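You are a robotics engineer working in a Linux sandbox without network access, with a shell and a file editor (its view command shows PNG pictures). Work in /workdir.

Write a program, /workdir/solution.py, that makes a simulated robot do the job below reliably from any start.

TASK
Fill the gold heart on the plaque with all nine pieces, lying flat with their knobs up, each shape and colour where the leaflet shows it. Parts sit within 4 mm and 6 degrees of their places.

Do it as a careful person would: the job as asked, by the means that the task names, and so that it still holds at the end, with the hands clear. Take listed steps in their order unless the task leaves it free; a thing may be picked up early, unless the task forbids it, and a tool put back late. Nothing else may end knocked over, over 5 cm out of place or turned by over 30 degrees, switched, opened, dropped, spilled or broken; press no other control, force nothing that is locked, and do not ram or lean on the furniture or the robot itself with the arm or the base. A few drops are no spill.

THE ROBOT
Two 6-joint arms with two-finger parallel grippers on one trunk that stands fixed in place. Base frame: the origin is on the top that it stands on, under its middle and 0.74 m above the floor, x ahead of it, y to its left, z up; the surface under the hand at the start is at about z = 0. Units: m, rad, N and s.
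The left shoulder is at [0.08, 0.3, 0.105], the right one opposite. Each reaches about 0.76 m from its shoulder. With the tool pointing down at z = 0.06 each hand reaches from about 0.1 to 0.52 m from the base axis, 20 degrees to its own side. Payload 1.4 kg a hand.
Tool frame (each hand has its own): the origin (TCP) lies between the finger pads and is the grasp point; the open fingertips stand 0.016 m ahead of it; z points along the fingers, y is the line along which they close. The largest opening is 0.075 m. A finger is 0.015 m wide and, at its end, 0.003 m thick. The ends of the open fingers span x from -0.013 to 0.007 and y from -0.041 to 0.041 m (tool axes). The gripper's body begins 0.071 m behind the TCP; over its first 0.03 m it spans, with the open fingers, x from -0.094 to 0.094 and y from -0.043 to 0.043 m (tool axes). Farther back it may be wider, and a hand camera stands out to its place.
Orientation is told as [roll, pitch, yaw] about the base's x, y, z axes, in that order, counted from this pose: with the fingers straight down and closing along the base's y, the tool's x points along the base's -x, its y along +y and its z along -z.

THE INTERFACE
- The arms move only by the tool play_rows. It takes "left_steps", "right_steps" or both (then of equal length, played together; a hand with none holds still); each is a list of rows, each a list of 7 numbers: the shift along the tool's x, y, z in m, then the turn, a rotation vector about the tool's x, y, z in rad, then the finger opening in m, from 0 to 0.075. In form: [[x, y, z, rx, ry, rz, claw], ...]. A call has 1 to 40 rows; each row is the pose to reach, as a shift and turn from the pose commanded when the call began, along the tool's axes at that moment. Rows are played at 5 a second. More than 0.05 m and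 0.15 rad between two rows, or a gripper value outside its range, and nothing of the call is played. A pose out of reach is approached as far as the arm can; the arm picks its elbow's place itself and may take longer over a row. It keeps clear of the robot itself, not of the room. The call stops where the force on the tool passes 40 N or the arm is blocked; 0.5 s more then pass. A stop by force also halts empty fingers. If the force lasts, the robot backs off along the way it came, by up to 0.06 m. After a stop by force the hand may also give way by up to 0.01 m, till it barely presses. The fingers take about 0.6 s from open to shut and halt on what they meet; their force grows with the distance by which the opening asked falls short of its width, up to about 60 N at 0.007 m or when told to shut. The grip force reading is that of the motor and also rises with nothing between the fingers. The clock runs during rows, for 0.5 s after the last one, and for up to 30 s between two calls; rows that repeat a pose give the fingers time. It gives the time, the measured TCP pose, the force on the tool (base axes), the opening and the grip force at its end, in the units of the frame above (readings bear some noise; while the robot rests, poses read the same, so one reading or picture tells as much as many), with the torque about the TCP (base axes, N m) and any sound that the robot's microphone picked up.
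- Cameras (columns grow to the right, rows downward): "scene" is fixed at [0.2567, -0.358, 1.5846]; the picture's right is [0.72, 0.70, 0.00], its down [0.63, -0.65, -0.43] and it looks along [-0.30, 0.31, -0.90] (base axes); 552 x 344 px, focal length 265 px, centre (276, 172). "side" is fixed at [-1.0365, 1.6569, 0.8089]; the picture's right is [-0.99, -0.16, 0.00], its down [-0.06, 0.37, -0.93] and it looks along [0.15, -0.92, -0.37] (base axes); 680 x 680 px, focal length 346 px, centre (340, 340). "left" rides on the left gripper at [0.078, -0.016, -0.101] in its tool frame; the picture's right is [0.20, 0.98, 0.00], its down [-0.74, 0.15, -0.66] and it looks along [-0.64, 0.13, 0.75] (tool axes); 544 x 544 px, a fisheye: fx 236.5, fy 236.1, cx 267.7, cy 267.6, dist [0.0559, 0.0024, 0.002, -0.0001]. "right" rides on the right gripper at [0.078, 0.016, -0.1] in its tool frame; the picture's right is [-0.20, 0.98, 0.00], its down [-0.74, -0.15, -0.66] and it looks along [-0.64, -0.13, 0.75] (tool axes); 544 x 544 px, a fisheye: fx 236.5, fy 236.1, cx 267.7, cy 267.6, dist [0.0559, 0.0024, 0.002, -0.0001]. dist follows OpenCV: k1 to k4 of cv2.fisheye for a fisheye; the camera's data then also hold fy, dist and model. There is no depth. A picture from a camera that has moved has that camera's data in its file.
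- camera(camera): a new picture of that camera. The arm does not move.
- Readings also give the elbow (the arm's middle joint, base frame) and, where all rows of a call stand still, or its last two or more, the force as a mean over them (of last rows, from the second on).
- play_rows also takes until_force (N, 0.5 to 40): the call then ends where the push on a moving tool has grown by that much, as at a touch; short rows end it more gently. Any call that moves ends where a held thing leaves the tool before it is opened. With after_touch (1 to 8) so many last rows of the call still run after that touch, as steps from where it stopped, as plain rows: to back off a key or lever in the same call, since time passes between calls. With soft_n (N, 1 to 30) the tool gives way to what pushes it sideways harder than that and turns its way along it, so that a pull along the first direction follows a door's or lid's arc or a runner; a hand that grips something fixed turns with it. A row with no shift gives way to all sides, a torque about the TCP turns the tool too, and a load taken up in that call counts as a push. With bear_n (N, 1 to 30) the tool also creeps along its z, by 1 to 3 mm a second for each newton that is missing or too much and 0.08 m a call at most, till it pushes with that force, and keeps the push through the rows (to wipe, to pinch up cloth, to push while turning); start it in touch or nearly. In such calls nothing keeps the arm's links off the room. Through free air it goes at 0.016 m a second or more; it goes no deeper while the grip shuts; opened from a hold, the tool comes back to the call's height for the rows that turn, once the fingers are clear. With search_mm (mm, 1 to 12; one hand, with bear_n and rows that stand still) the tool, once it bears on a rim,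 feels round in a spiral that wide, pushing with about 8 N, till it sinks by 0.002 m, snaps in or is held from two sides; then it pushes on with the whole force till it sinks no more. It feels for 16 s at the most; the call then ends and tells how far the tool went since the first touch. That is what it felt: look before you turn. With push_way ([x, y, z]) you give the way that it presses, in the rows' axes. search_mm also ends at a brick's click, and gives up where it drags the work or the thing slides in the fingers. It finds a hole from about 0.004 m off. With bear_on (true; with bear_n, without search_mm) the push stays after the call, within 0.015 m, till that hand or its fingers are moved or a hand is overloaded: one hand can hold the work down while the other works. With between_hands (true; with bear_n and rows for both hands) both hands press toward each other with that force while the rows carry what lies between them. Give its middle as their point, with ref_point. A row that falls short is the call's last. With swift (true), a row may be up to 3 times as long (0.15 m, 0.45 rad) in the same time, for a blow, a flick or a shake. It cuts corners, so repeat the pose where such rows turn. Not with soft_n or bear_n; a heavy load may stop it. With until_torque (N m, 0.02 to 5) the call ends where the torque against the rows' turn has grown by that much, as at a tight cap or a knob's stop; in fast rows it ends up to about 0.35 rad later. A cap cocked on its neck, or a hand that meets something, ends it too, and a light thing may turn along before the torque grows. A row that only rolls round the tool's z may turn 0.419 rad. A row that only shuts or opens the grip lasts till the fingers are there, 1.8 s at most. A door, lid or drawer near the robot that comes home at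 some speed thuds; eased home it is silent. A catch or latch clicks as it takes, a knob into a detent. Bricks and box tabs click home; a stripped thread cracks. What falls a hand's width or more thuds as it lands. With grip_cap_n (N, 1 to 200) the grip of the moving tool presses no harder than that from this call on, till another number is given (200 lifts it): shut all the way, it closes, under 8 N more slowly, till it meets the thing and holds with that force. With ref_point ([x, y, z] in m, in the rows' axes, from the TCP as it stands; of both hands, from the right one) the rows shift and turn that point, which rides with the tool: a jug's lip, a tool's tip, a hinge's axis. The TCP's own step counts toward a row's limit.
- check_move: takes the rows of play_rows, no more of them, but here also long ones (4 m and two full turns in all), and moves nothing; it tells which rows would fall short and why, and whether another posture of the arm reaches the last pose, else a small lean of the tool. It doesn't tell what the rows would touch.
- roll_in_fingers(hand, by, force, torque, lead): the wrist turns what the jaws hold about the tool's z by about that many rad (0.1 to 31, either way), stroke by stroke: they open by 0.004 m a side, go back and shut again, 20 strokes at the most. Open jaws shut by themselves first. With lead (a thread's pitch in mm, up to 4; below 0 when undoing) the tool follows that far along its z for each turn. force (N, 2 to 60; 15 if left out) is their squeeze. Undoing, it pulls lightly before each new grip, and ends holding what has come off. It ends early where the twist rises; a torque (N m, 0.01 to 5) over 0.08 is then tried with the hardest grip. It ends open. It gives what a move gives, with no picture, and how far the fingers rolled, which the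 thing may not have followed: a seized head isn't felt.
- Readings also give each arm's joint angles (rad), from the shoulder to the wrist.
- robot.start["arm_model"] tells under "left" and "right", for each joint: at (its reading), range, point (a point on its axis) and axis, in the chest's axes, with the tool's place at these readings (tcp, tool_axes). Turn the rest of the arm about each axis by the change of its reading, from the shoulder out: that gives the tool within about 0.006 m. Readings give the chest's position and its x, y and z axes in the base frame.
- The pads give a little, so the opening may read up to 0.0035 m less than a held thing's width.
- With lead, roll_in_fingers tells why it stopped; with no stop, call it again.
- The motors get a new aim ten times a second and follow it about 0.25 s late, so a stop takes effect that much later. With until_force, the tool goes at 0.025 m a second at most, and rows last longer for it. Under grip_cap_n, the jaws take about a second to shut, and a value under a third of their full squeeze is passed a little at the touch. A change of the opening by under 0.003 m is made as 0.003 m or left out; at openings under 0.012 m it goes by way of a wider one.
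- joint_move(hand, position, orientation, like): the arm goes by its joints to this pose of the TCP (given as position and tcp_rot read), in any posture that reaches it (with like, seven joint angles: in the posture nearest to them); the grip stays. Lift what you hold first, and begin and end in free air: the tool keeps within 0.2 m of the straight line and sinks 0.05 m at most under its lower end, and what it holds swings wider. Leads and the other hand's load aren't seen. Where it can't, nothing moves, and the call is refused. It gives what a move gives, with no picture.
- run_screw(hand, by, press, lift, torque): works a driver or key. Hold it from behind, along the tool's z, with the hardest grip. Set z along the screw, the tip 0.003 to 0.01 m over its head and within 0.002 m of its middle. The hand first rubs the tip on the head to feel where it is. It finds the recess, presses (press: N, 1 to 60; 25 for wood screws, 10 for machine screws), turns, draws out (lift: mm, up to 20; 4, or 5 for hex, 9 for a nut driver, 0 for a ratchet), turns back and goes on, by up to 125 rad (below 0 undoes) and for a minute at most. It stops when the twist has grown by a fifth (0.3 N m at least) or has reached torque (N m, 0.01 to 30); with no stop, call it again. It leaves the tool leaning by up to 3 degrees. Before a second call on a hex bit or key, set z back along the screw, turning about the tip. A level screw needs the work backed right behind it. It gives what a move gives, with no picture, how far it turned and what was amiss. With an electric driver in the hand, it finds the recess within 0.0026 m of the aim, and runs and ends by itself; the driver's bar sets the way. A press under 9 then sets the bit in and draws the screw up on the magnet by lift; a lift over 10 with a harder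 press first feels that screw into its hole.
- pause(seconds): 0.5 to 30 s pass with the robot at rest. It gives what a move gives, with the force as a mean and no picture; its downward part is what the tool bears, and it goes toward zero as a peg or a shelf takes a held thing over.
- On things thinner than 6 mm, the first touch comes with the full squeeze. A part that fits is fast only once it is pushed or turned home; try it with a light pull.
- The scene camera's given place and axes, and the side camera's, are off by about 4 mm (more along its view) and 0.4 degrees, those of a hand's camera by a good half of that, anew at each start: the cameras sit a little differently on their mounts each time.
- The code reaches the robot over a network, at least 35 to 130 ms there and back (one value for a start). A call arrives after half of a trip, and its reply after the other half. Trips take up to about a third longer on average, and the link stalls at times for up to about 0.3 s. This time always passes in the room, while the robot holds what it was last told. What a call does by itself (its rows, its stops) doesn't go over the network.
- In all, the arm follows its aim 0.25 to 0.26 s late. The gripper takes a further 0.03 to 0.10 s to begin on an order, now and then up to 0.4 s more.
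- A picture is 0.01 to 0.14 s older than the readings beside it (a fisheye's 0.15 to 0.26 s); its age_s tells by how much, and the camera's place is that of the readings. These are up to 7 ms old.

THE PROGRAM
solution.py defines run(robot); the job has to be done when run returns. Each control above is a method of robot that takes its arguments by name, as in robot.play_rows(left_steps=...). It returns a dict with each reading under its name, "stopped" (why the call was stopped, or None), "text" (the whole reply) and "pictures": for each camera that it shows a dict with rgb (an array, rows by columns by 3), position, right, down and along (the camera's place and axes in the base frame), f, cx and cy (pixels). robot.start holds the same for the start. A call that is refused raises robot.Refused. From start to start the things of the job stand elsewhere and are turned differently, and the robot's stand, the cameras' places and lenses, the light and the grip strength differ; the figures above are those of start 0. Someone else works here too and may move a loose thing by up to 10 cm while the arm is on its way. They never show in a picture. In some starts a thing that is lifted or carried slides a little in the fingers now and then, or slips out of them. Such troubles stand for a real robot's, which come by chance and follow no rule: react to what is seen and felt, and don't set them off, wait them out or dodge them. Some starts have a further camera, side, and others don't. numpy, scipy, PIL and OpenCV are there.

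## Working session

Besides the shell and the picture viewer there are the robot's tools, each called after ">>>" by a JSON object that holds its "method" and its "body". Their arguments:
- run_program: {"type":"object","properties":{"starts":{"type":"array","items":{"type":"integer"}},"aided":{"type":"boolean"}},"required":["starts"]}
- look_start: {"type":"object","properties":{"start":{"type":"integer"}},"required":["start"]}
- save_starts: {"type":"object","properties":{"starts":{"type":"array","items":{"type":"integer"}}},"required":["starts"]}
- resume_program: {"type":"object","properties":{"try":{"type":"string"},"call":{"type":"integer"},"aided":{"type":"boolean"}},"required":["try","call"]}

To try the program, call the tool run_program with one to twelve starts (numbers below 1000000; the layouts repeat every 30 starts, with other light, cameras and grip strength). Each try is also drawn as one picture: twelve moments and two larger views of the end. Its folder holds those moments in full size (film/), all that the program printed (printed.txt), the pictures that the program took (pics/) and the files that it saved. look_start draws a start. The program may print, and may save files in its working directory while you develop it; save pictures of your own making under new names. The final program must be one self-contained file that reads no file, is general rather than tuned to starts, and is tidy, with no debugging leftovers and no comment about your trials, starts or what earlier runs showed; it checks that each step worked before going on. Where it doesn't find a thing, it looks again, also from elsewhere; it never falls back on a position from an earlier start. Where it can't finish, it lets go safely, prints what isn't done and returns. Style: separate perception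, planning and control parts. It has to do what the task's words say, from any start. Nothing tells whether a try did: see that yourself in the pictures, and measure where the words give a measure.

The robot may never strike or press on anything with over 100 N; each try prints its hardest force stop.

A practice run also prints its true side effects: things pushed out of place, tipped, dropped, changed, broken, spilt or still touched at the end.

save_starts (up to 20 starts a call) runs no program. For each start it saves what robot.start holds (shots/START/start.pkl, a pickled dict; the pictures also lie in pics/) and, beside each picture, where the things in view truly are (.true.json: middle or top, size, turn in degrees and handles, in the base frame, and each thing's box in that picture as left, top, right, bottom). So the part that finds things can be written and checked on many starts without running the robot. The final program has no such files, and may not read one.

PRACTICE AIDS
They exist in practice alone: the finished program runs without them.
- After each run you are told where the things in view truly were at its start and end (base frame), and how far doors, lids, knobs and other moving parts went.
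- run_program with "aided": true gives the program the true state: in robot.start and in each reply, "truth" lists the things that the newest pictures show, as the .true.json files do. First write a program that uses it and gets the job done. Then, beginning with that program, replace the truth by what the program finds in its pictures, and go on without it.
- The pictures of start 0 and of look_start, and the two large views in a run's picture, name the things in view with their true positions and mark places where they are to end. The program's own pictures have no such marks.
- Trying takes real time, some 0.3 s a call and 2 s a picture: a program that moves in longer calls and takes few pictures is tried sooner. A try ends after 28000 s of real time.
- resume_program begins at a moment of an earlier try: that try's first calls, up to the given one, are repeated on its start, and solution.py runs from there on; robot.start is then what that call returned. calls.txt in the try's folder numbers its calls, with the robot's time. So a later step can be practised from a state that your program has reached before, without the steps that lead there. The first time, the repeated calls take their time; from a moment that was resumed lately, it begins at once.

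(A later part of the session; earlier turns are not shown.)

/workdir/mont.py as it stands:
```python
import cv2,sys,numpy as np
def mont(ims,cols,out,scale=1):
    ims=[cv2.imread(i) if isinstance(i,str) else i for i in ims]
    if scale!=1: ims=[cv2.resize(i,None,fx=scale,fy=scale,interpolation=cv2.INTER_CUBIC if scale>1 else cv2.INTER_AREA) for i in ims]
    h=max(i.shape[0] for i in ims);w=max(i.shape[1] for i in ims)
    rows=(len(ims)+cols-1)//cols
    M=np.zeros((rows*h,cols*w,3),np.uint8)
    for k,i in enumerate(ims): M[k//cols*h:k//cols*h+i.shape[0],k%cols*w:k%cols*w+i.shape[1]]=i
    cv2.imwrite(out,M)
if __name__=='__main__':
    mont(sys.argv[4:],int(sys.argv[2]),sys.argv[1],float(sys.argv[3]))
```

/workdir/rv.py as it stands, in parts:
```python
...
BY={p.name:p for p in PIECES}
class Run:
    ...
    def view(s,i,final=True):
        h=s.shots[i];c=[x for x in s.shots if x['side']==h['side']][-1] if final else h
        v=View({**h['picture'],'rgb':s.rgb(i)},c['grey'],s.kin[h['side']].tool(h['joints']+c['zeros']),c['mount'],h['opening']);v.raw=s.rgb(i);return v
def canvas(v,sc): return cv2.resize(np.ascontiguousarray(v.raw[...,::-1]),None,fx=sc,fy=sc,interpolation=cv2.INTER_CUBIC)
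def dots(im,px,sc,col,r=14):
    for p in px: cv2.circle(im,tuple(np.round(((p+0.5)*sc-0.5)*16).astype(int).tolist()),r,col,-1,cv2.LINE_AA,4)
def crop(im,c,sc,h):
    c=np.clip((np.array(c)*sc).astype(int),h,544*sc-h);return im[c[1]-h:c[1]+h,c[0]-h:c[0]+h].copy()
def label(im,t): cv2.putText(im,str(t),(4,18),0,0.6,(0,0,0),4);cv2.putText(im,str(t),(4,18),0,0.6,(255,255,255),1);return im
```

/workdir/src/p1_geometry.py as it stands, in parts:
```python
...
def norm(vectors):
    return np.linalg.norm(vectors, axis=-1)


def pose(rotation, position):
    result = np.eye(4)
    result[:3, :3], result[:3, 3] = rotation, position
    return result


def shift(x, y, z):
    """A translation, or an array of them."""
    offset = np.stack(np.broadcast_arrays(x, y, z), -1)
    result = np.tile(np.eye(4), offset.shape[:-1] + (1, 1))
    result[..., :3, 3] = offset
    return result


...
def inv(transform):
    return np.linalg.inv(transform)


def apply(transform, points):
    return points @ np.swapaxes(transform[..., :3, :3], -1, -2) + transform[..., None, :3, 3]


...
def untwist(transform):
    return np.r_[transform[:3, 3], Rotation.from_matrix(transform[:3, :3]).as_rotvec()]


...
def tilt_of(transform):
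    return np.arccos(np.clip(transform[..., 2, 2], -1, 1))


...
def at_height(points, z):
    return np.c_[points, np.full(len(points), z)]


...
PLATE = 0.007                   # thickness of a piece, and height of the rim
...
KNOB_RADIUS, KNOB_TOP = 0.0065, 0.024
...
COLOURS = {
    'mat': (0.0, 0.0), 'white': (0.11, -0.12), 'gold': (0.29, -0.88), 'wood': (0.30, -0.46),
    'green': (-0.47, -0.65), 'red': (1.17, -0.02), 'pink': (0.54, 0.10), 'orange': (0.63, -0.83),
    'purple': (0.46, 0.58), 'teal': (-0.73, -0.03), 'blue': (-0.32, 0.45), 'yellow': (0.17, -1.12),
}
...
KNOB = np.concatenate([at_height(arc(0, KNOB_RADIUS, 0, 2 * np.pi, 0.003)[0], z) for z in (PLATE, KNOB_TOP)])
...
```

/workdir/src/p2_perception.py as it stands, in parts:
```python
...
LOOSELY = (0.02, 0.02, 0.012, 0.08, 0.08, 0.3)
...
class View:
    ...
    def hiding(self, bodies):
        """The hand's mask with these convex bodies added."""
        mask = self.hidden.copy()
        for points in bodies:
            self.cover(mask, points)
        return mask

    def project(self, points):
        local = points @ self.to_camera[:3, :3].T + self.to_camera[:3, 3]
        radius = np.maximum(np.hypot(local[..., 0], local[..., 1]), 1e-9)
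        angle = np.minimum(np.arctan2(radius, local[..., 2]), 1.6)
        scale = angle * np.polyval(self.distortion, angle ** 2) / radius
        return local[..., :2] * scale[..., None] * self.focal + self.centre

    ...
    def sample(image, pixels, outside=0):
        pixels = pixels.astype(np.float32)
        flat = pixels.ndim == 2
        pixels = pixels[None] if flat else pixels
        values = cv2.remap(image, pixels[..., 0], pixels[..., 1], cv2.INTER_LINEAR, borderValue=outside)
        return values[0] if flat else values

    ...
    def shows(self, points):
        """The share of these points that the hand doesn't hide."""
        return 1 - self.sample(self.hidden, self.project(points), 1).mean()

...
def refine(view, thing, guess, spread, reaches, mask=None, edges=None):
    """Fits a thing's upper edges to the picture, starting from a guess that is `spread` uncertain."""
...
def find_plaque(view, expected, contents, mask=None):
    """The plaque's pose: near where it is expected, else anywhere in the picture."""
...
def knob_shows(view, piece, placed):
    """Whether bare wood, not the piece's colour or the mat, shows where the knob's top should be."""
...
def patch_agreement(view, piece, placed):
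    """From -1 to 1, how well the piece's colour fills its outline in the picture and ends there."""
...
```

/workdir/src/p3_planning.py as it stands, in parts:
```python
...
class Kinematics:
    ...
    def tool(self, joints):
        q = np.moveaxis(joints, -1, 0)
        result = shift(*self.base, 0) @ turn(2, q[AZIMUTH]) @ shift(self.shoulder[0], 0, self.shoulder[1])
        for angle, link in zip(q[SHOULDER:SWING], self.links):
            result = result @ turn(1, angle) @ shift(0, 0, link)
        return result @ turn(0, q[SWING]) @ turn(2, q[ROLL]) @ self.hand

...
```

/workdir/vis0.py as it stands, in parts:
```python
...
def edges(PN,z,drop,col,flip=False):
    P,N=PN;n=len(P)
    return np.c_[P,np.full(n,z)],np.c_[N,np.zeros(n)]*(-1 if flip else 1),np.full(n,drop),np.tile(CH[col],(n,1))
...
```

View /workdir/v/a.png

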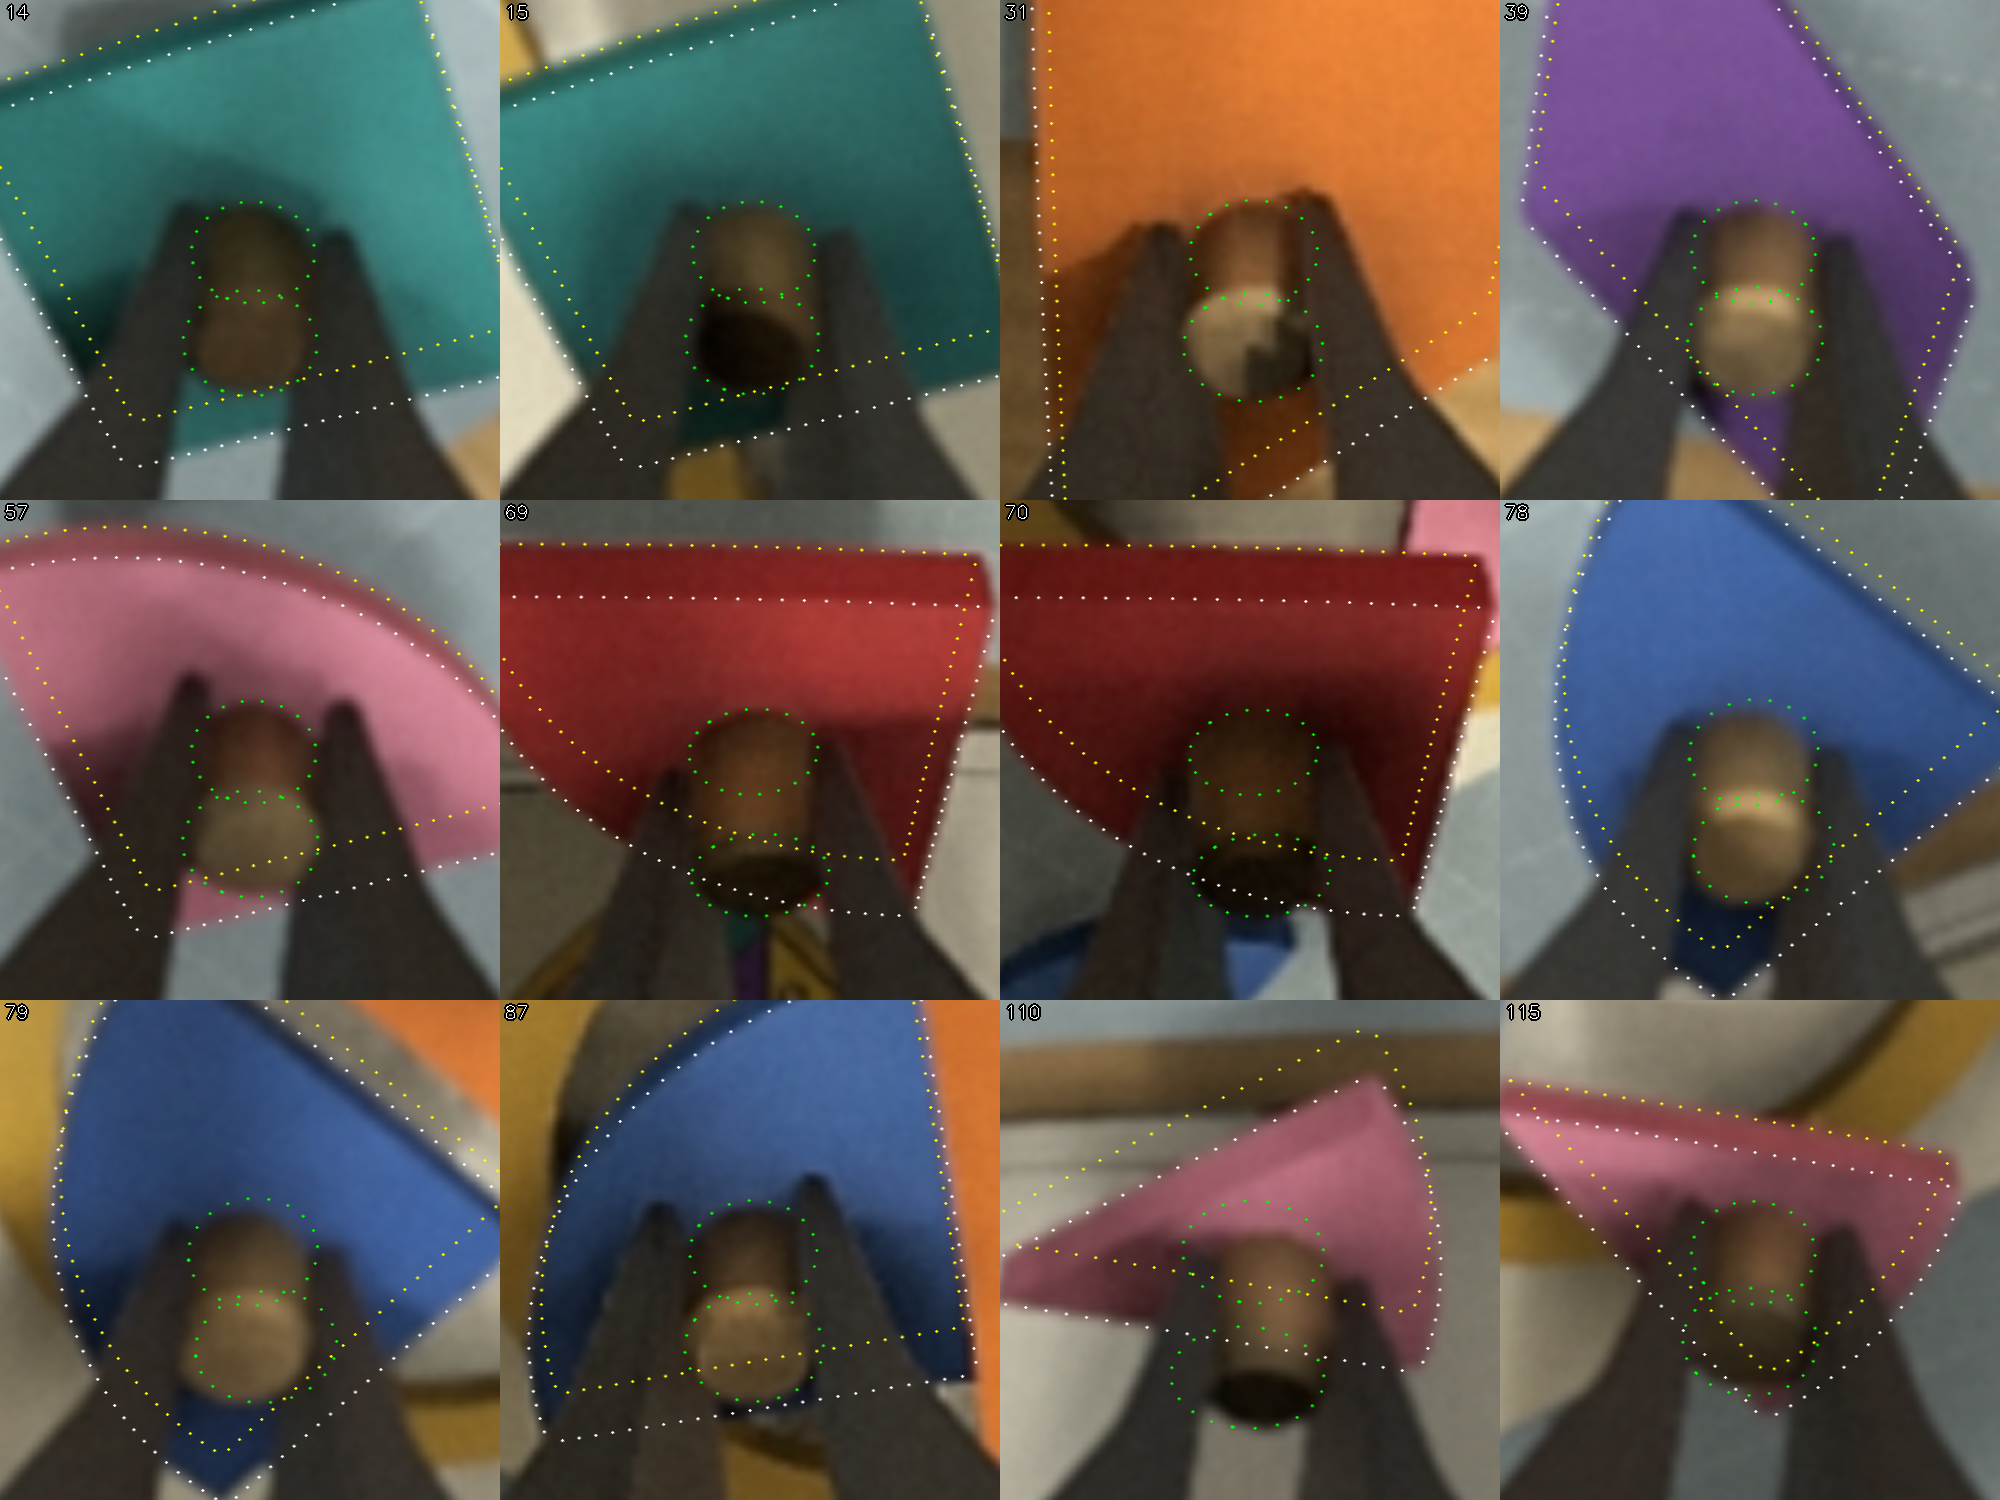

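```bash
cd /workdir; cat > q.py <<'E'
from rv import *
r=Run('011')
last=r.shots[-1];seated={BY[n]:t for n,t in last['seated'].items()}
V=[]
for i in list(range(133,len(r.shots))):
    v=r.view(i);f=find_plaque(v,r.shots[i]['plaque'],seated)
    if f:
        cam=inv(f.pose)@v.camera;print(i,r.shots[i]['side'],round(f.quality,2),round(f.seen,2),cam[:3,3]*1e3,f.pose[2,3]*1e3)
        V.append((i,v,f.pose))
for p,t in seated.items():
    out=[]
    for i,v,pl in V:
        if v.shows(apply(pl@t,p.body))<0.7 or norm((inv(pl)@v.camera)[:3,3])>0.3: continue
        mask=v.hiding([apply(pl@x,KNOB) for x in seated.values()])
        f=refine(v,p,pl@t@shift(0,0,0.001),(0.003,0.003,0.003,1e-4,1e-4,0.05),(3,2,2),mask)
        out.append((i,round(f.quality,2),(untwist(inv(pl@p.slot)@f.pose)*1e3)[[0,1,2,5]].round(1).tolist()))
    print(p.name);[print('   ',o) for o in out]
E
time python3 q.py
```

```text
133 left 0.97 0.75 [-33.1 -16.1 154.1] 22.988465463468913
134 left 0.99 0.28 [-215.7   66.9  154.9] 22.32571775363629
138 left 0.98 0.29 [-218.5   67.9  165.2] 23.064683473669348
139 left 0.93 0.7 [-32.4  40.9 169.7] 22.72641462654878
140 right 0.98 0.88 [112.9 -11.  206.8] 21.464142143934872
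141 left 1.0 0.67 [-37.3  25.8 157.7] 22.61049824606411
142 right 0.98 0.86 [116.3 -10.5 204.1] 21.282122646753425
143 left 1.0 0.71 [-37.8  23.5 156.3] 22.508511710956643
144 right 0.97 0.87 [116.2 -11.2 205.2] 21.163875693150942
145 left 1.0 0.71 [-36.6  21.6 157. ] 22.419622252280565
146 right 0.98 0.86 [118.  -12.8 203.7] 21.177539348851827
147 left 1.0 0.71 [-35.8  24.3 159.2] 22.525401743725496
teal square
    (133, np.float64(0.87), [-0.9, 0.1, 0.7, -3.0])
    (139, np.float64(0.55), [-0.9, 1.7, 4.2, -1.2])
    (140, np.float64(0.74), [-1.0, -0.0, 1.2, -1.8])
    (141, np.float64(0.74), [-0.1, -1.3, 0.1, -2.8])
    (142, np.float64(0.74), [-0.9, -0.0, 1.2, -2.2])
    (143, np.float64(0.74), [-0.1, -1.3, 0.1, -2.8])
    (144, np.float64(0.74), [-0.8, 0.0, 1.4, -1.3])
    (145, np.float64(0.74), [-0.1, -1.2, 0.2, -3.1])
    (146, np.float64(0.74), [-0.8, 0.0, 1.5, -2.2])
    (147, np.float64(0.74), [-0.1, -1.3, 0.1, -2.4])
orange long piece
    (133, np.float64(0.98), [-0.8, -0.8, 2.1, -2.0])
    (139, np.float64(0.98), [-1.4, -0.4, 3.2, -7.5])
    (140, np.float64(0.9), [-1.1, -1.2, 0.6, -6.8])
    (141, np.float64(0.99), [-1.1, -1.0, 2.0, -3.3])
    (142, np.float64(0.95), [-1.1, -1.2, 0.5, -7.2])
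    (143, np.float64(0.98), [-1.0, -0.9, 2.0, -0.7])
    (144, np.float64(0.81), [-1.1, -1.2, 0.6, -7.1])
    (145, np.float64(0.98), [-1.0, -0.9, 2.0, -1.1])
    (146, np.float64(0.96), [-1.1, -1.2, 0.8, -7.5])
    (147, np.float64(0.98), [-1.2, -0.9, 2.2, -1.7])
purple slanted piece
    (133, np.float64(0.96), [-0.3, 0.1, 2.5, -4.2])
    (139, np.float64(0.95), [-0.4, 0.4, 2.6, -2.7])
    (140, np.float64(0.46), [0.9, 0.1, 2.8, -2.5])
    (141, np.float64(0.38), [1.6, 2.5, 2.5, -3.0])
    (142, np.float64(0.49), [0.8, -0.0, 2.7, -0.6])
    (143, np.float64(0.38), [1.6, 2.5, 2.5, -3.8])
    (144, np.float64(0.5), [0.8, 0.0, 2.6, -2.3])
    (145, np.float64(0.38), [1.6, 2.5, 2.4, -3.4])
    (146, np.float64(0.55), [1.0, -0.0, 2.8, -2.5])
    (147, np.float64(0.38), [1.6, 2.5, 2.4, -2.8])
pink quarter
    (133, np.float64(1.0), [0.5, -1.0, 1.4, -1.4])
    (139, np.float64(1.0), [0.4, -1.0, 1.5, 1.1])
    (140, np.float64(1.0), [1.4, -1.7, 2.4, -2.3])
    (141, np.float64(1.0), [0.2, -1.0, 1.8, -2.2])
    (142, np.float64(0.99), [1.4, -1.6, 2.4, -2.8])
    (143, np.float64(1.0), [0.2, -1.0, 1.5, -1.6])
    (144, np.float64(0.99), [1.7, -1.7, 2.8, -3.8])
    (145, np.float64(1.0), [0.3, -0.9, 1.4, -1.5])
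    (146, np.float64(0.99), [1.7, -1.7, 2.8, -1.6])
    (147, np.float64(1.0), [0.3, -1.0, 1.7, -1.1])
red quarter
    (133, np.float64(0.71), [0.4, 1.0, -0.0, -5.3])
    (139, np.float64(1.0), [0.3, 0.3, 2.1, -10.0])
    (140, np.float64(0.69), [0.5, 0.6, 0.3, -8.9])
    (141, np.float64(0.95), [-0.0, 0.0, 2.1, -12.2])
    (142, np.float64(0.68), [0.1, 0.8, -0.0, -6.8])
    (143, np.float64(0.98), [0.0, 0.1, 1.9, -11.3])
    (144, np.float64(0.67), [-0.0, 0.9, -0.3, -10.7])
    (145, np.float64(0.98), [0.1, 0.1, 1.7, -13.9])
    (146, np.float64(0.67), [0.1, 0.8, -0.0, -6.6])
    (147, np.float64(0.96), [0.1, 0.1, 2.1, -12.1])
blue quarter
    (133, np.float64(0.62), [-1.8, -1.4, 3.4, -9.5])
    (139, np.float64(0.43), [0.1, -1.4, 0.8, -14.0])
    (140, np.float64(0.67), [-0.0, -2.1, 1.5, -7.3])
    (141, np.float64(0.67), [0.2, -1.6, 1.0, -23.4])
    (142, np.float64(0.62), [0.1, -2.4, 2.1, -4.7])
    (143, np.float64(0.67), [0.2, -1.5, 1.2, -24.3])
    (144, np.float64(0.72), [0.2, -2.1, 1.9, -12.3])
    (145, np.float64(0.67), [0.2, -1.5, 1.1, -24.0])
    (146, np.float64(0.76), [0.4, -2.5, 2.8, -6.2])
    (147, np.float64(0.68), [0.2, -1.5, 1.1, -24.4])
pink wedge
    (133, np.float64(1.0), [1.2, -0.7, 2.2, -6.9])
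    (139, np.float64(1.0), [1.1, -0.4, 2.5, -10.8])
    (140, np.float64(0.95), [-0.3, 0.2, 1.1, -20.8])
    (141, np.float64(1.0), [-0.1, 0.1, 0.6, -21.0])
    (142, np.float64(0.96), [-0.4, 0.4, 1.0, -26.5])
    (143, np.float64(0.98), [-0.0, 0.1, 0.6, -22.1])
    (144, np.float64(0.95), [-0.5, 0.6, 0.5, -24.1])
    (145, np.float64(0.98), [0.0, 0.2, 0.4, -21.9])
    (146, np.float64(0.91), [-0.3, 0.4, 1.1, -25.6])
    (147, np.float64(0.98), [-0.1, 0.1, 0.8, -23.3])
real	0m2.451s
user	0m2.511s
sys	0m0.125s
```

```bash
cd /workdir; cat > q.py <<'E'
from rv import *
r=Run('011')
ims=[]
def ring(p,k):
    # dense outline inset by k
    a=np.linspace(0,2*np.pi,1440,endpoint=False);d=np.c_[np.cos(a),np.sin(a)]
    dn=d@p.normals.T;rad=np.where(dn>1e-6,(p.offsets-k)/np.maximum(dn,1e-6),9).min(1)
    return d*rad[:,None]
for i,name,c in ((98,'pink wedge',(262,240)),(104,'pink wedge',(262,240)),(115,'pink wedge',(262,240)),(138,'green wedge',(262,240))):
    v=r.view(i);v.raw=np.clip(255*(v.raw/255.)**0.7,0,255).astype(np.uint8);im=canvas(v,10);ims.append(label(crop(im,c,10,480),i))
cv2.imwrite('v/a.png',np.vstack([np.hstack(ims[:2]),np.hstack(ims[2:])]))
E
time python3 q.py
```

```text
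real	0m1.466s
user	0m1.507s
sys	0m0.362s
```

View /workdir/v/a.png

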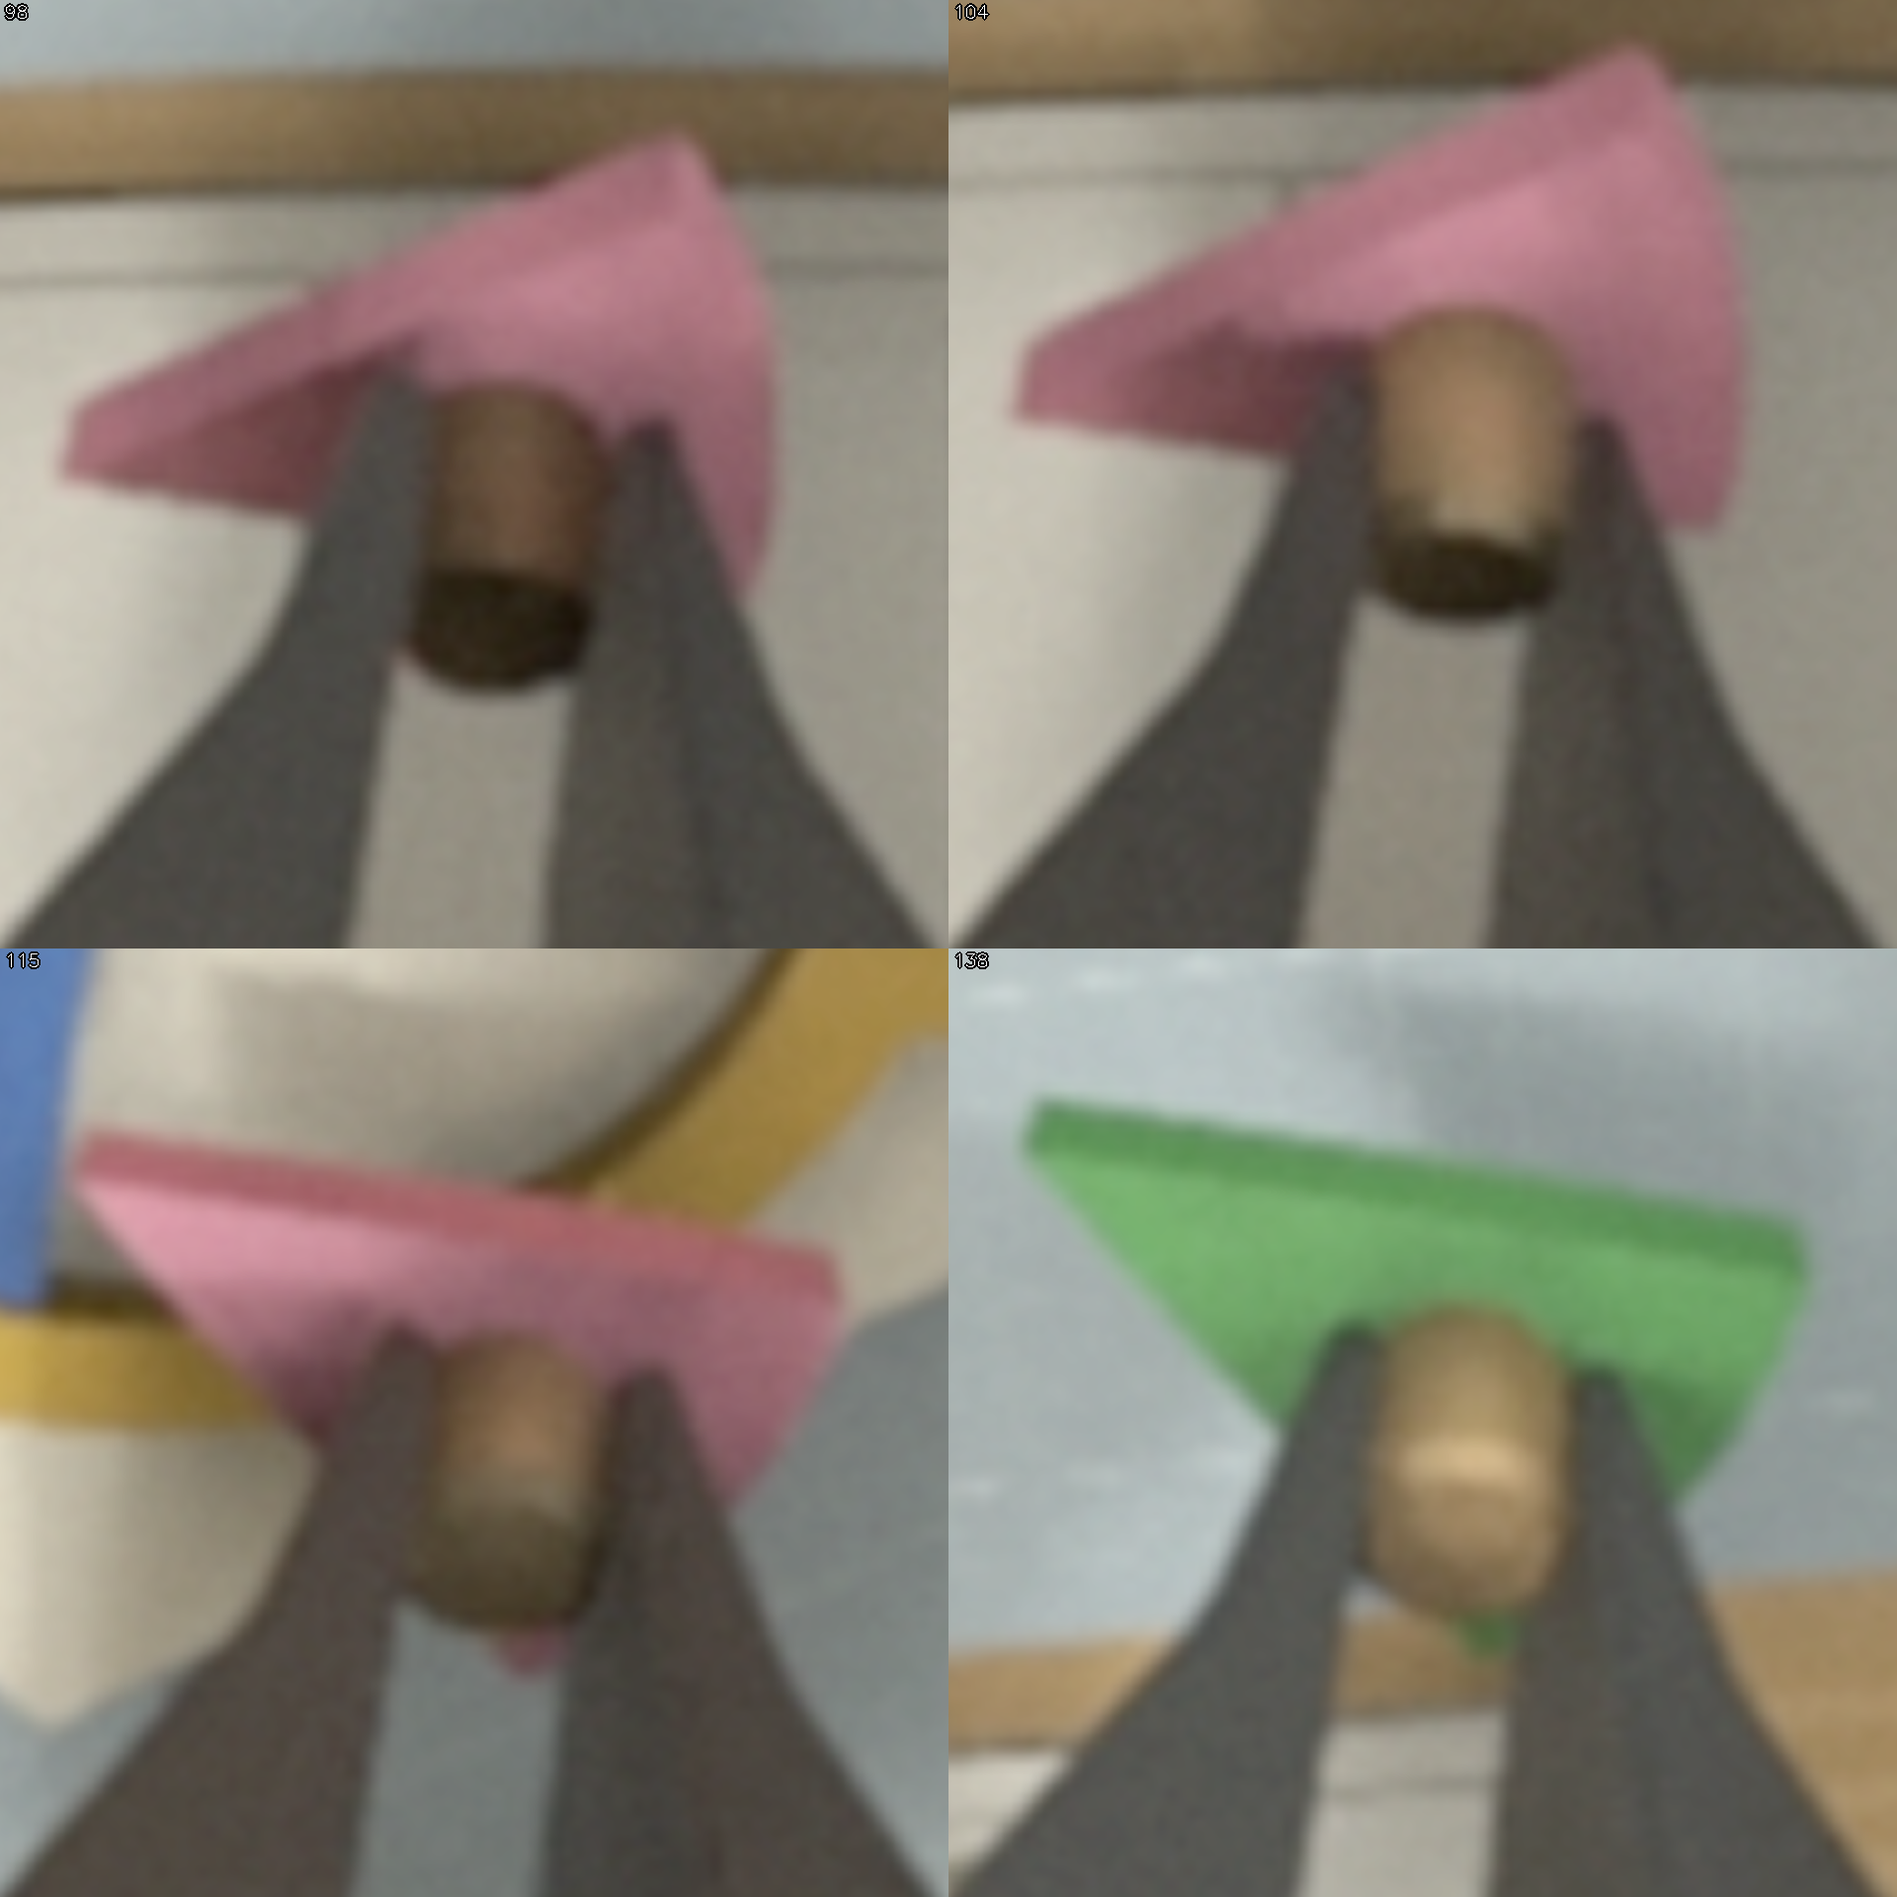

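```bash
cd /workdir; cat > q.py <<'E'
from rv import *
r=Run('011')
p=BY['yellow triangle'];ims=[]
prev=None
for i in range(11,56):
    t=r.shots[i]['loose'].get(p.name)
    s=None if t is None else (t[:3,3]*1e3).round().tolist()
    if s!=prev: print(i,s, None if t is None else round(tilt_of(t),2))
    prev=s
for i in (46,47,48,49,50,51):
    v=r.view(i);im=canvas(v,1.2)
    for t,c in ((r.shots[i]['loose'].get(p.name),(0,0,255)),(r.shots[i+1]['loose'].get(p.name),(255,0,0))):
        if t is not None: dots(im,v.project(apply(t,p.edges.points)),1.2,c)
    ims.append(label(im,i))
cv2.imwrite('v/a.png',np.vstack([np.hstack(ims[:3]),np.hstack(ims[3:])]))
E
time python3 q.py
```

```text
12 [163.0, -143.0, 12.0] 0.0
47 None None
48 [159.0, -145.0, 13.0] 0.0
49 None None
50 [160.0, -144.0, 13.0] 0.0
51 None None
52 [159.0, -145.0, 13.0] 0.0
53 None None
54 [160.0, -144.0, 13.0] 0.0
55 None None
real	0m1.151s
user	0m1.193s
sys	0m0.133s
```

View /workdir/v/a.png

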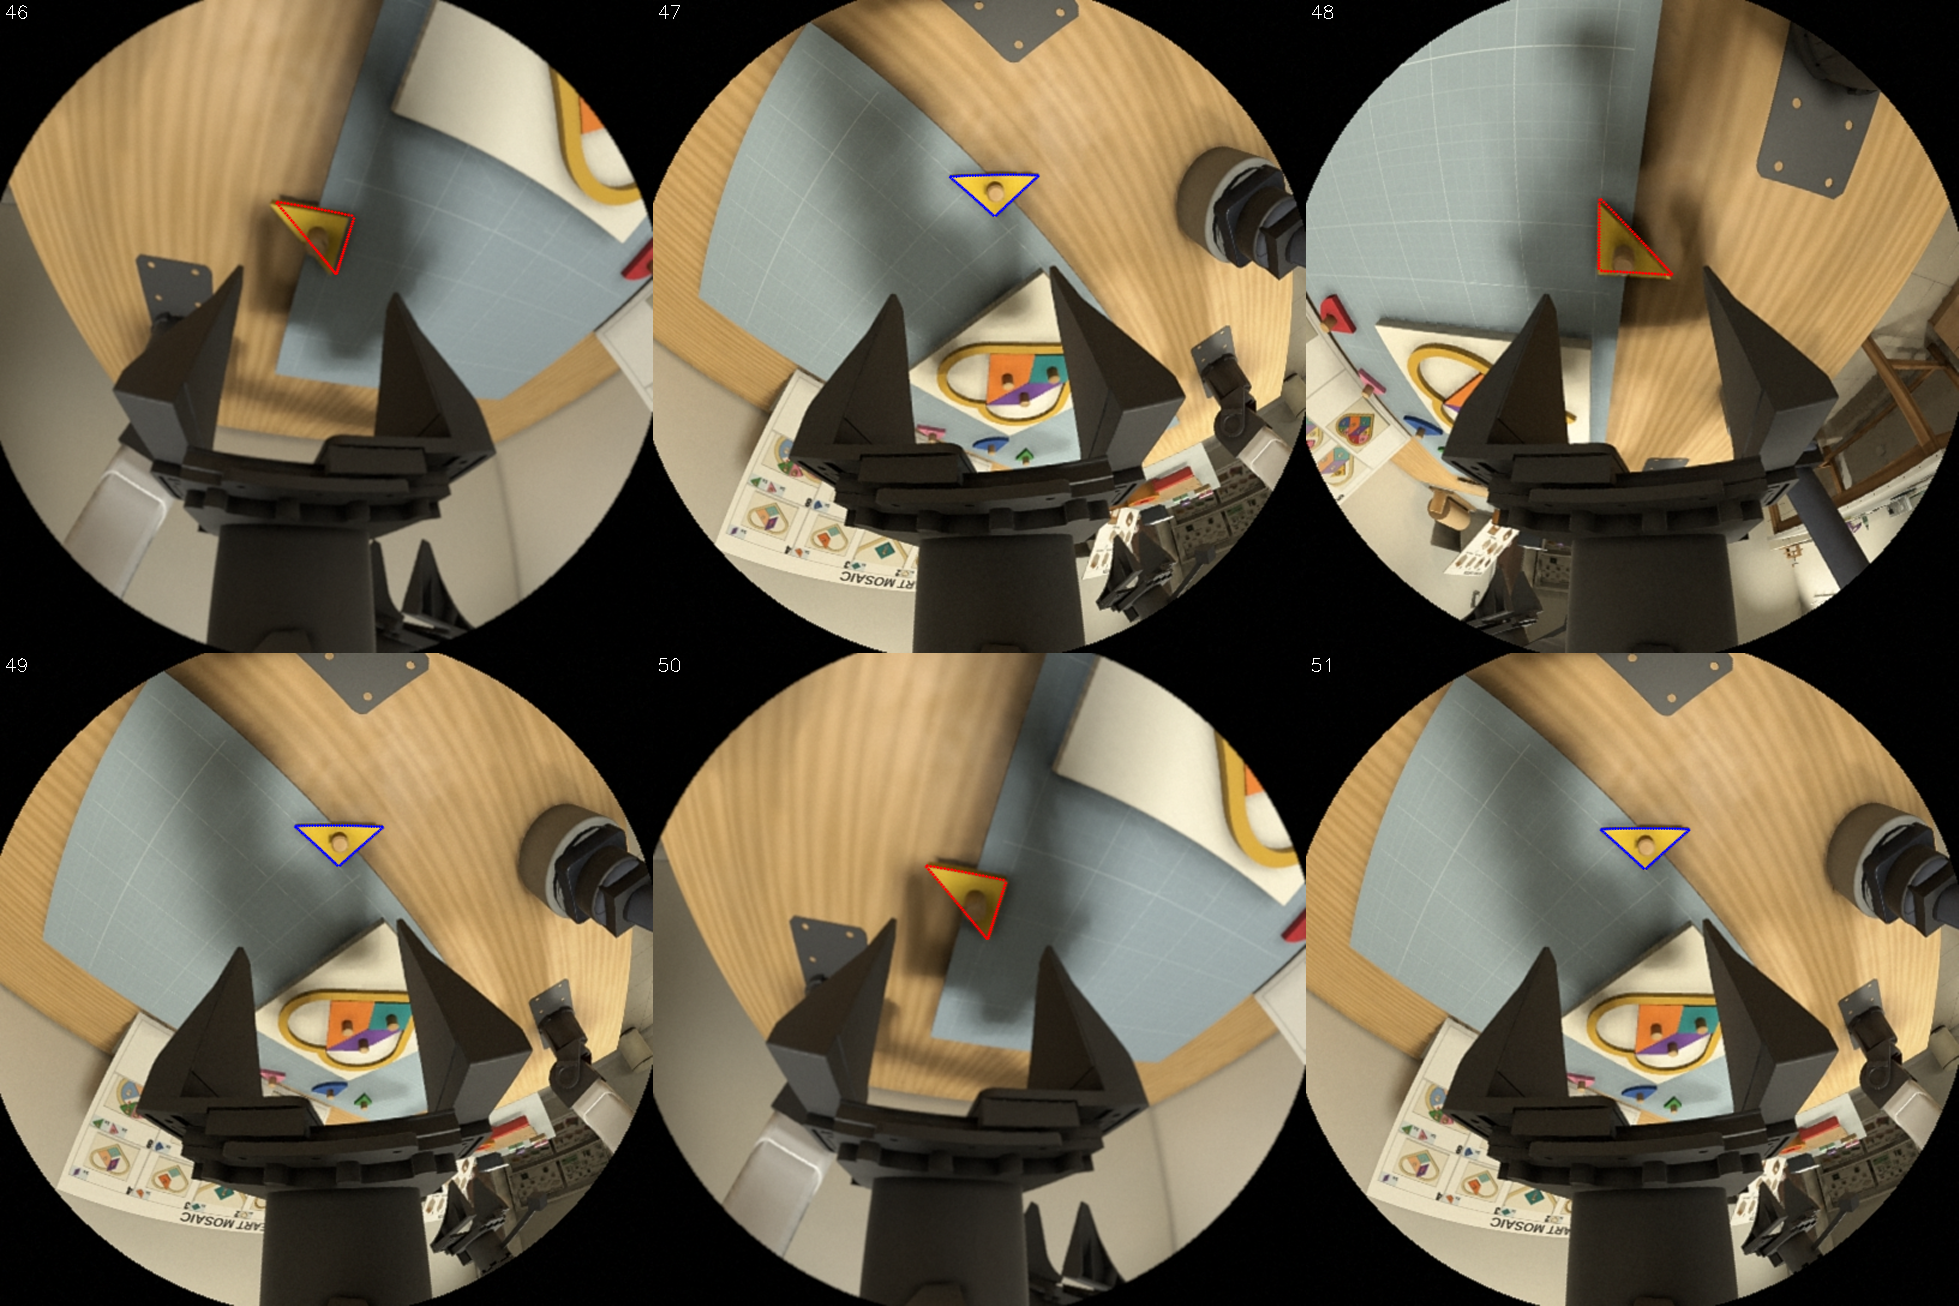

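```bash
cd /workdir; cat > q.py <<'E'
from rv import *
np.set_printoptions(precision=2)
r=Run('011')
p=BY['yellow triangle']
for i in (46,48,50):
    v=r.view(i);t=r.shots[i]['loose'][p.name]
    f=refine(v,p,refine(v,p,t,LOOSELY,(7,5,3)).pose,LOOSELY,(3,2))
    print(i,f.quality,f.seen,patch_agreement(v,p,f.pose),knob_shows(v,p,f.pose))
    px=v.project(apply(f.pose,at_height(p.inside,PLATE)))[::8];print(np.c_[v.sample(v.image,px),v.sample(v.chroma,px)])
    px=v.project(apply(f.pose,np.array([[0,0,KNOB_TOP]])));print('knob',v.sample(v.image,px),v.sample(v.chroma,px))
import collections
D=collections.defaultdict(list)
for i,(p,g) in r.held.items():
    v=r.view(i);T=v.tool@g;m=v.hiding([apply(T,KNOB*1.2)])
    px=v.project(apply(T,at_height(np.r_[p.inside*0.9,p.inside*0.7],PLATE)));ok=v.sample(m,px,1)==0
    D[p.colour].append(np.c_[v.sample(v.image,px).max(1),v.sample(v.chroma,px)][ok])
for c,d in D.items():
    d=np.concatenate(d);print(c,COLOURS[c])
    for lo,hi in ((0,.2),(.2,.3),(.3,.45),(.45,.6),(.6,.8),(.8,1.1),(1.1,2)):
        m=(d[:,0]>lo)&(d[:,0]<hi)
        if m.sum()>10: print('  ',lo,m.sum(),np.median(d[m,1:],0),d[m,1:].std(0))
print(r.shots[-1]['grey'])
E
time python3 q.py
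```

```text
46 0.8840579710144928 0.7625 0.5980392156862745 True
[[ 0.72  0.47  0.09  0.4  -1.32]
 [ 1.15  0.86  0.26  0.29 -1.18]
 [ 0.62  0.44  0.17  0.36 -0.94]
 [ 0.5   0.35  0.09  0.36 -1.22]
 [ 0.38  0.34  0.27  0.11 -0.26]
 [ 0.55  0.38  0.08  0.35 -1.54]
 [ 0.52  0.37  0.07  0.35 -1.6 ]
 [ 0.79  0.57  0.17  0.32 -1.25]
 [ 0.9   0.66  0.19  0.31 -1.23]
 [ 1.21  0.92  0.29  0.28 -1.15]]
knob [[0.54 0.37 0.21]] [[ 0.38 -0.58]]
48 0.9041095890410958 0.825 0.37168141592920356 True
[[ 0.43  0.3   0.09  0.34 -0.95]
 [ 0.79  0.57  0.16  0.32 -1.33]
 [ 0.58  0.41  0.11  0.33 -1.29]
 [ 0.81  0.58  0.15  0.32 -1.35]
 [ 0.44  0.41  0.38  0.08 -0.16]
 [ 0.85  0.62  0.16  0.32 -1.32]
 [ 0.85  0.62  0.16  0.32 -1.33]
 [ 0.88  0.66  0.2   0.28 -1.06]
 [ 0.74  0.55  0.35  0.3  -0.43]
 [ 0.76  0.55  0.14  0.32 -1.32]]
knob [[0.69 0.5  0.31]] [[ 0.33 -0.47]]
50 0.9420289855072463 0.8125 0.6153846153846154 True
[[ 0.73  0.47  0.08  0.4  -1.39]
 [ 1.23  0.93  0.29  0.28 -1.17]
 [ 0.62  0.43  0.15  0.37 -1.01]
 [ 0.52  0.36  0.11  0.36 -1.12]
 [ 0.37  0.34  0.28  0.1  -0.24]
 [ 0.56  0.39  0.08  0.35 -1.54]
 [ 0.61  0.43  0.09  0.34 -1.5 ]
 [ 0.79  0.58  0.16  0.32 -1.26]
 [ 0.94  0.69  0.2   0.31 -1.22]
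 [ 1.28  0.97  0.31  0.28 -1.14]]
knob [[0.55 0.38 0.22]] [[ 0.37 -0.57]]
teal (-0.73, -0.03)
   0.3 504 [-0.75 -0.05] [0.04 0.01]
   0.45 545 [-0.72 -0.04] [0.03 0.01]
   0.6 691 [-0.73 -0.04] [0.04 0.01]
   0.8 19 [-0.7  -0.03] [0.02 0.  ]
orange (0.63, -0.83)
   0.45 41 [ 0.75 -1.16] [0.02 0.1 ]
   0.6 29 [ 0.72 -0.96] [0.01 0.06]
   0.8 114 [ 0.71 -0.9 ] [0.01 0.05]
   1.1 504 [ 0.65 -0.81] [0.03 0.05]
purple (0.46, 0.58)
   0.3 57 [0.48 0.61] [0.03 0.03]
   0.45 56 [0.46 0.6 ] [0.02 0.03]
   0.6 211 [0.47 0.61] [0.01 0.01]
   0.8 393 [0.46 0.59] [0.01 0.01]
pink (0.54, 0.1)
   0.3 16 [0.67 0.08] [0.03 0.02]
   0.45 40 [0.66 0.09] [0.03 0.02]
   0.6 236 [0.63 0.11] [0.02 0.01]
   0.8 870 [0.62 0.12] [0.04 0.02]
   1.1 925 [0.57 0.12] [0.02 0.01]
red (1.17, -0.02)
   0.3 82 [ 1.39 -0.21] [0.06 0.04]
   0.45 201 [ 1.27 -0.1 ] [0.08 0.04]
   0.6 276 [ 1.26 -0.06] [0.07 0.02]
   0.8 99 [ 1.17 -0.04] [0.05 0.01]
blue (-0.32, 0.45)
   0.2 76 [-0.34  0.47] [0.07 0.04]
   0.3 118 [-0.33  0.47] [0.04 0.02]
   0.45 141 [-0.32  0.48] [0.02 0.01]
   0.6 286 [-0.31  0.48] [0.02 0.01]
   0.8 414 [-0.31  0.48] [0.01 0.01]
green (-0.47, -0.65)
   0.6 22 [-0.49 -0.67] [0.02 0.01]
   0.8 38 [-0.47 -0.66] [0.04 0.06]
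[159. 173. 173.]
real	0m3.791s
user	0m3.724s
sys	0m0.244s
```

```bash
cd /workdir; cat t_per.py; cat plot.py | head -40; ls shots | wc -l
```

```text
import pickle,sys,time
exec(open('src/p1_geometry.py').read());exec(open('src/p2_perception.py').read())
from mont import mont
np.set_printoptions(precision=1,suppress=True,linewidth=200)
ALL=pickle.load(open('layouts.pkl','rb'))
def tool_of(r,side): return pose(Rotation.from_euler('xyz',r[side+'_tcp_rot']).as_matrix(),r[side+'_position'])@TOOL_DOWN
def cam_of(p): return pose(Rotation.from_matrix(np.array([p['right'],p['down'],p['along']]).T).as_matrix(),p['position'])
def truth_pose(piece,tr):
    t=[x for n,x in tr.items() if n.startswith(piece.name.replace(' piece',''))]
    if not t: return None,0
    t=t[0];bb=(piece.outline.max(0)+piece.outline.min(0))/2
    return planar(*t['centre'][:2],t['centre'][2]-0.012,np.radians(t['yaw']))@shift(*-bb,0),t['tilt']
def draw(v,im,thing,T,col=(0,255,0),sc=1):
    for p in v.project(apply(T,thing.edges.points)): cv2.circle(im,tuple(np.round(((p+0.5)*sc-0.5)*16).astype(int).tolist()),12,col,-1,cv2.LINE_AA,4)
if __name__=='__main__':
  ims=[]
  for k in range(30):
    st=pickle.load(open(f'shots/{k}/start.pkl','rb'));vs=[]
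    for side in('left','right'):
        t0=time.time();pic=st['pictures'][side];tool=tool_of(st,side);M=inv(tool)@cam_of(pic);g=mat_colour(pic)
        v=View(pic,g,tool,M,OPEN);d=find_fingers(v)
        if d is not None: M=shift(*-d)@M
        v=View(pic,g,tool,M,OPEN);vs.append(v)
        f=find_plaque(v,None,{});im=pic['rgb'][...,::-1].copy();im[v.hidden>0]//=2
        line_=f'{k} {side} fing {None if d is None else -d*1e3} '
        t=ALL[k]['heart plaque'];Tp=planar(*t['centre'][:2],FLOOR,np.radians(t['yaw']))
        if f: line_+=f'PL q{f.quality:.2f} s{f.seen:.2f} {untwist(inv(Tp)@f.pose)*[1e3,1e3,1e3,57,57,57]}';draw(v,im,PLAQUE,f.pose)
        else: line_+=f'PL none vis {v.shows(apply(Tp,PLAQUE.edges.points)):.2f}'
        for p in PIECES:
            fp=find_piece(v,p,None,f.pose if f else None);T,tl=truth_pose(p,ALL[k])
            if fp: draw(v,im,p,fp.pose,(255,255,255))
            if T is None: continue
            vis=v.shows(apply(T,p.edges.points));dist=norm(T[:2,3]-v.camera[:2,3])
            if fp:
                e=untwist(inv(T)@fp.pose)*[1e3,1e3,1e3,57,57,57];per=360/p.symmetry;e[5]=(np.degrees(yaw_of(fp.pose)-yaw_of(T))+per/2)%per-per/2
                if norm(e[:3])>30 or abs(e[5])>12 or abs(np.degrees(tilt_of(fp.pose))-tl)>10: line_+=f'\n    BAD {p.name} q{fp.quality:.2f} s{fp.seen:.2f} {e} tilt {tl} {np.degrees(tilt_of(fp.pose)):.0f} d{dist:.2f}'
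            elif vis>0.8 and dist<0.33: line_+=f'\n    MISS {p.name} vis {vis:.2f} d{dist:.2f} tilt {tl}'
        print(line_,f'{time.time()-t0:.1f}s');cv2.imwrite(f'v/s{k}{side[0]}.png',im)
    m=find_mat(vs);print('   mat',None if m is None else (m-ALL[k]['heart mosaic project board']['centre'][:2])*1e3)
import cv2,numpy as np
COL=[(200,0,0),(0,140,0),(0,0,220),(0,150,200),(180,0,180),(150,150,0),(0,0,0)]
def panel(series,title='',w=530,h=330,line=True):
    im=np.full((h,w,3),255,np.uint8)
    X=np.concatenate([s[0] for s in series]);Y=np.concatenate([s[1] for s in series])
    x0,x1,y0,y1=X.min(),X.max()+1e-9,Y.min(),Y.max()+1e-9
    f=lambda x,y:(int(45+(x-x0)/(x1-x0)*(w-55)),int(h-22-(y-y0)/(y1-y0)*(h-45)))
    def ticks(a,b):
        st=10**np.floor(np.log10((b-a)/4));st*=[1,2,2,5,5,5,5,10,10,10][min(9,int((b-a)/4/st)-1)];return np.arange(np.ceil(a/st)*st,b,st)
    for t in ticks(x0,x1): cv2.line(im,f(t,y0),f(t,y1),(225,)*3);cv2.putText(im,f'{t:.4g}',(f(t,y0)[0]-8,h-6),0,0.38,(0,0,0))
    for t in ticks(y0,y1): cv2.line(im,f(x0,t),f(x1,t),(225,)*3);cv2.putText(im,f'{t:.3g}',(2,f(x0,t)[1]+3),0,0.38,(0,0,0))
    for k,(x,y) in enumerate(series):
        P=[f(a,b) for a,b in zip(x,y)]
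        if line: cv2.polylines(im,[np.array(P)],False,COL[k%7],1,cv2.LINE_AA)
        for p in P: cv2.circle(im,p,2,COL[k%7],-1)
    cv2.putText(im,title,(50,14),0,0.5,(0,0,0));return im
30
```

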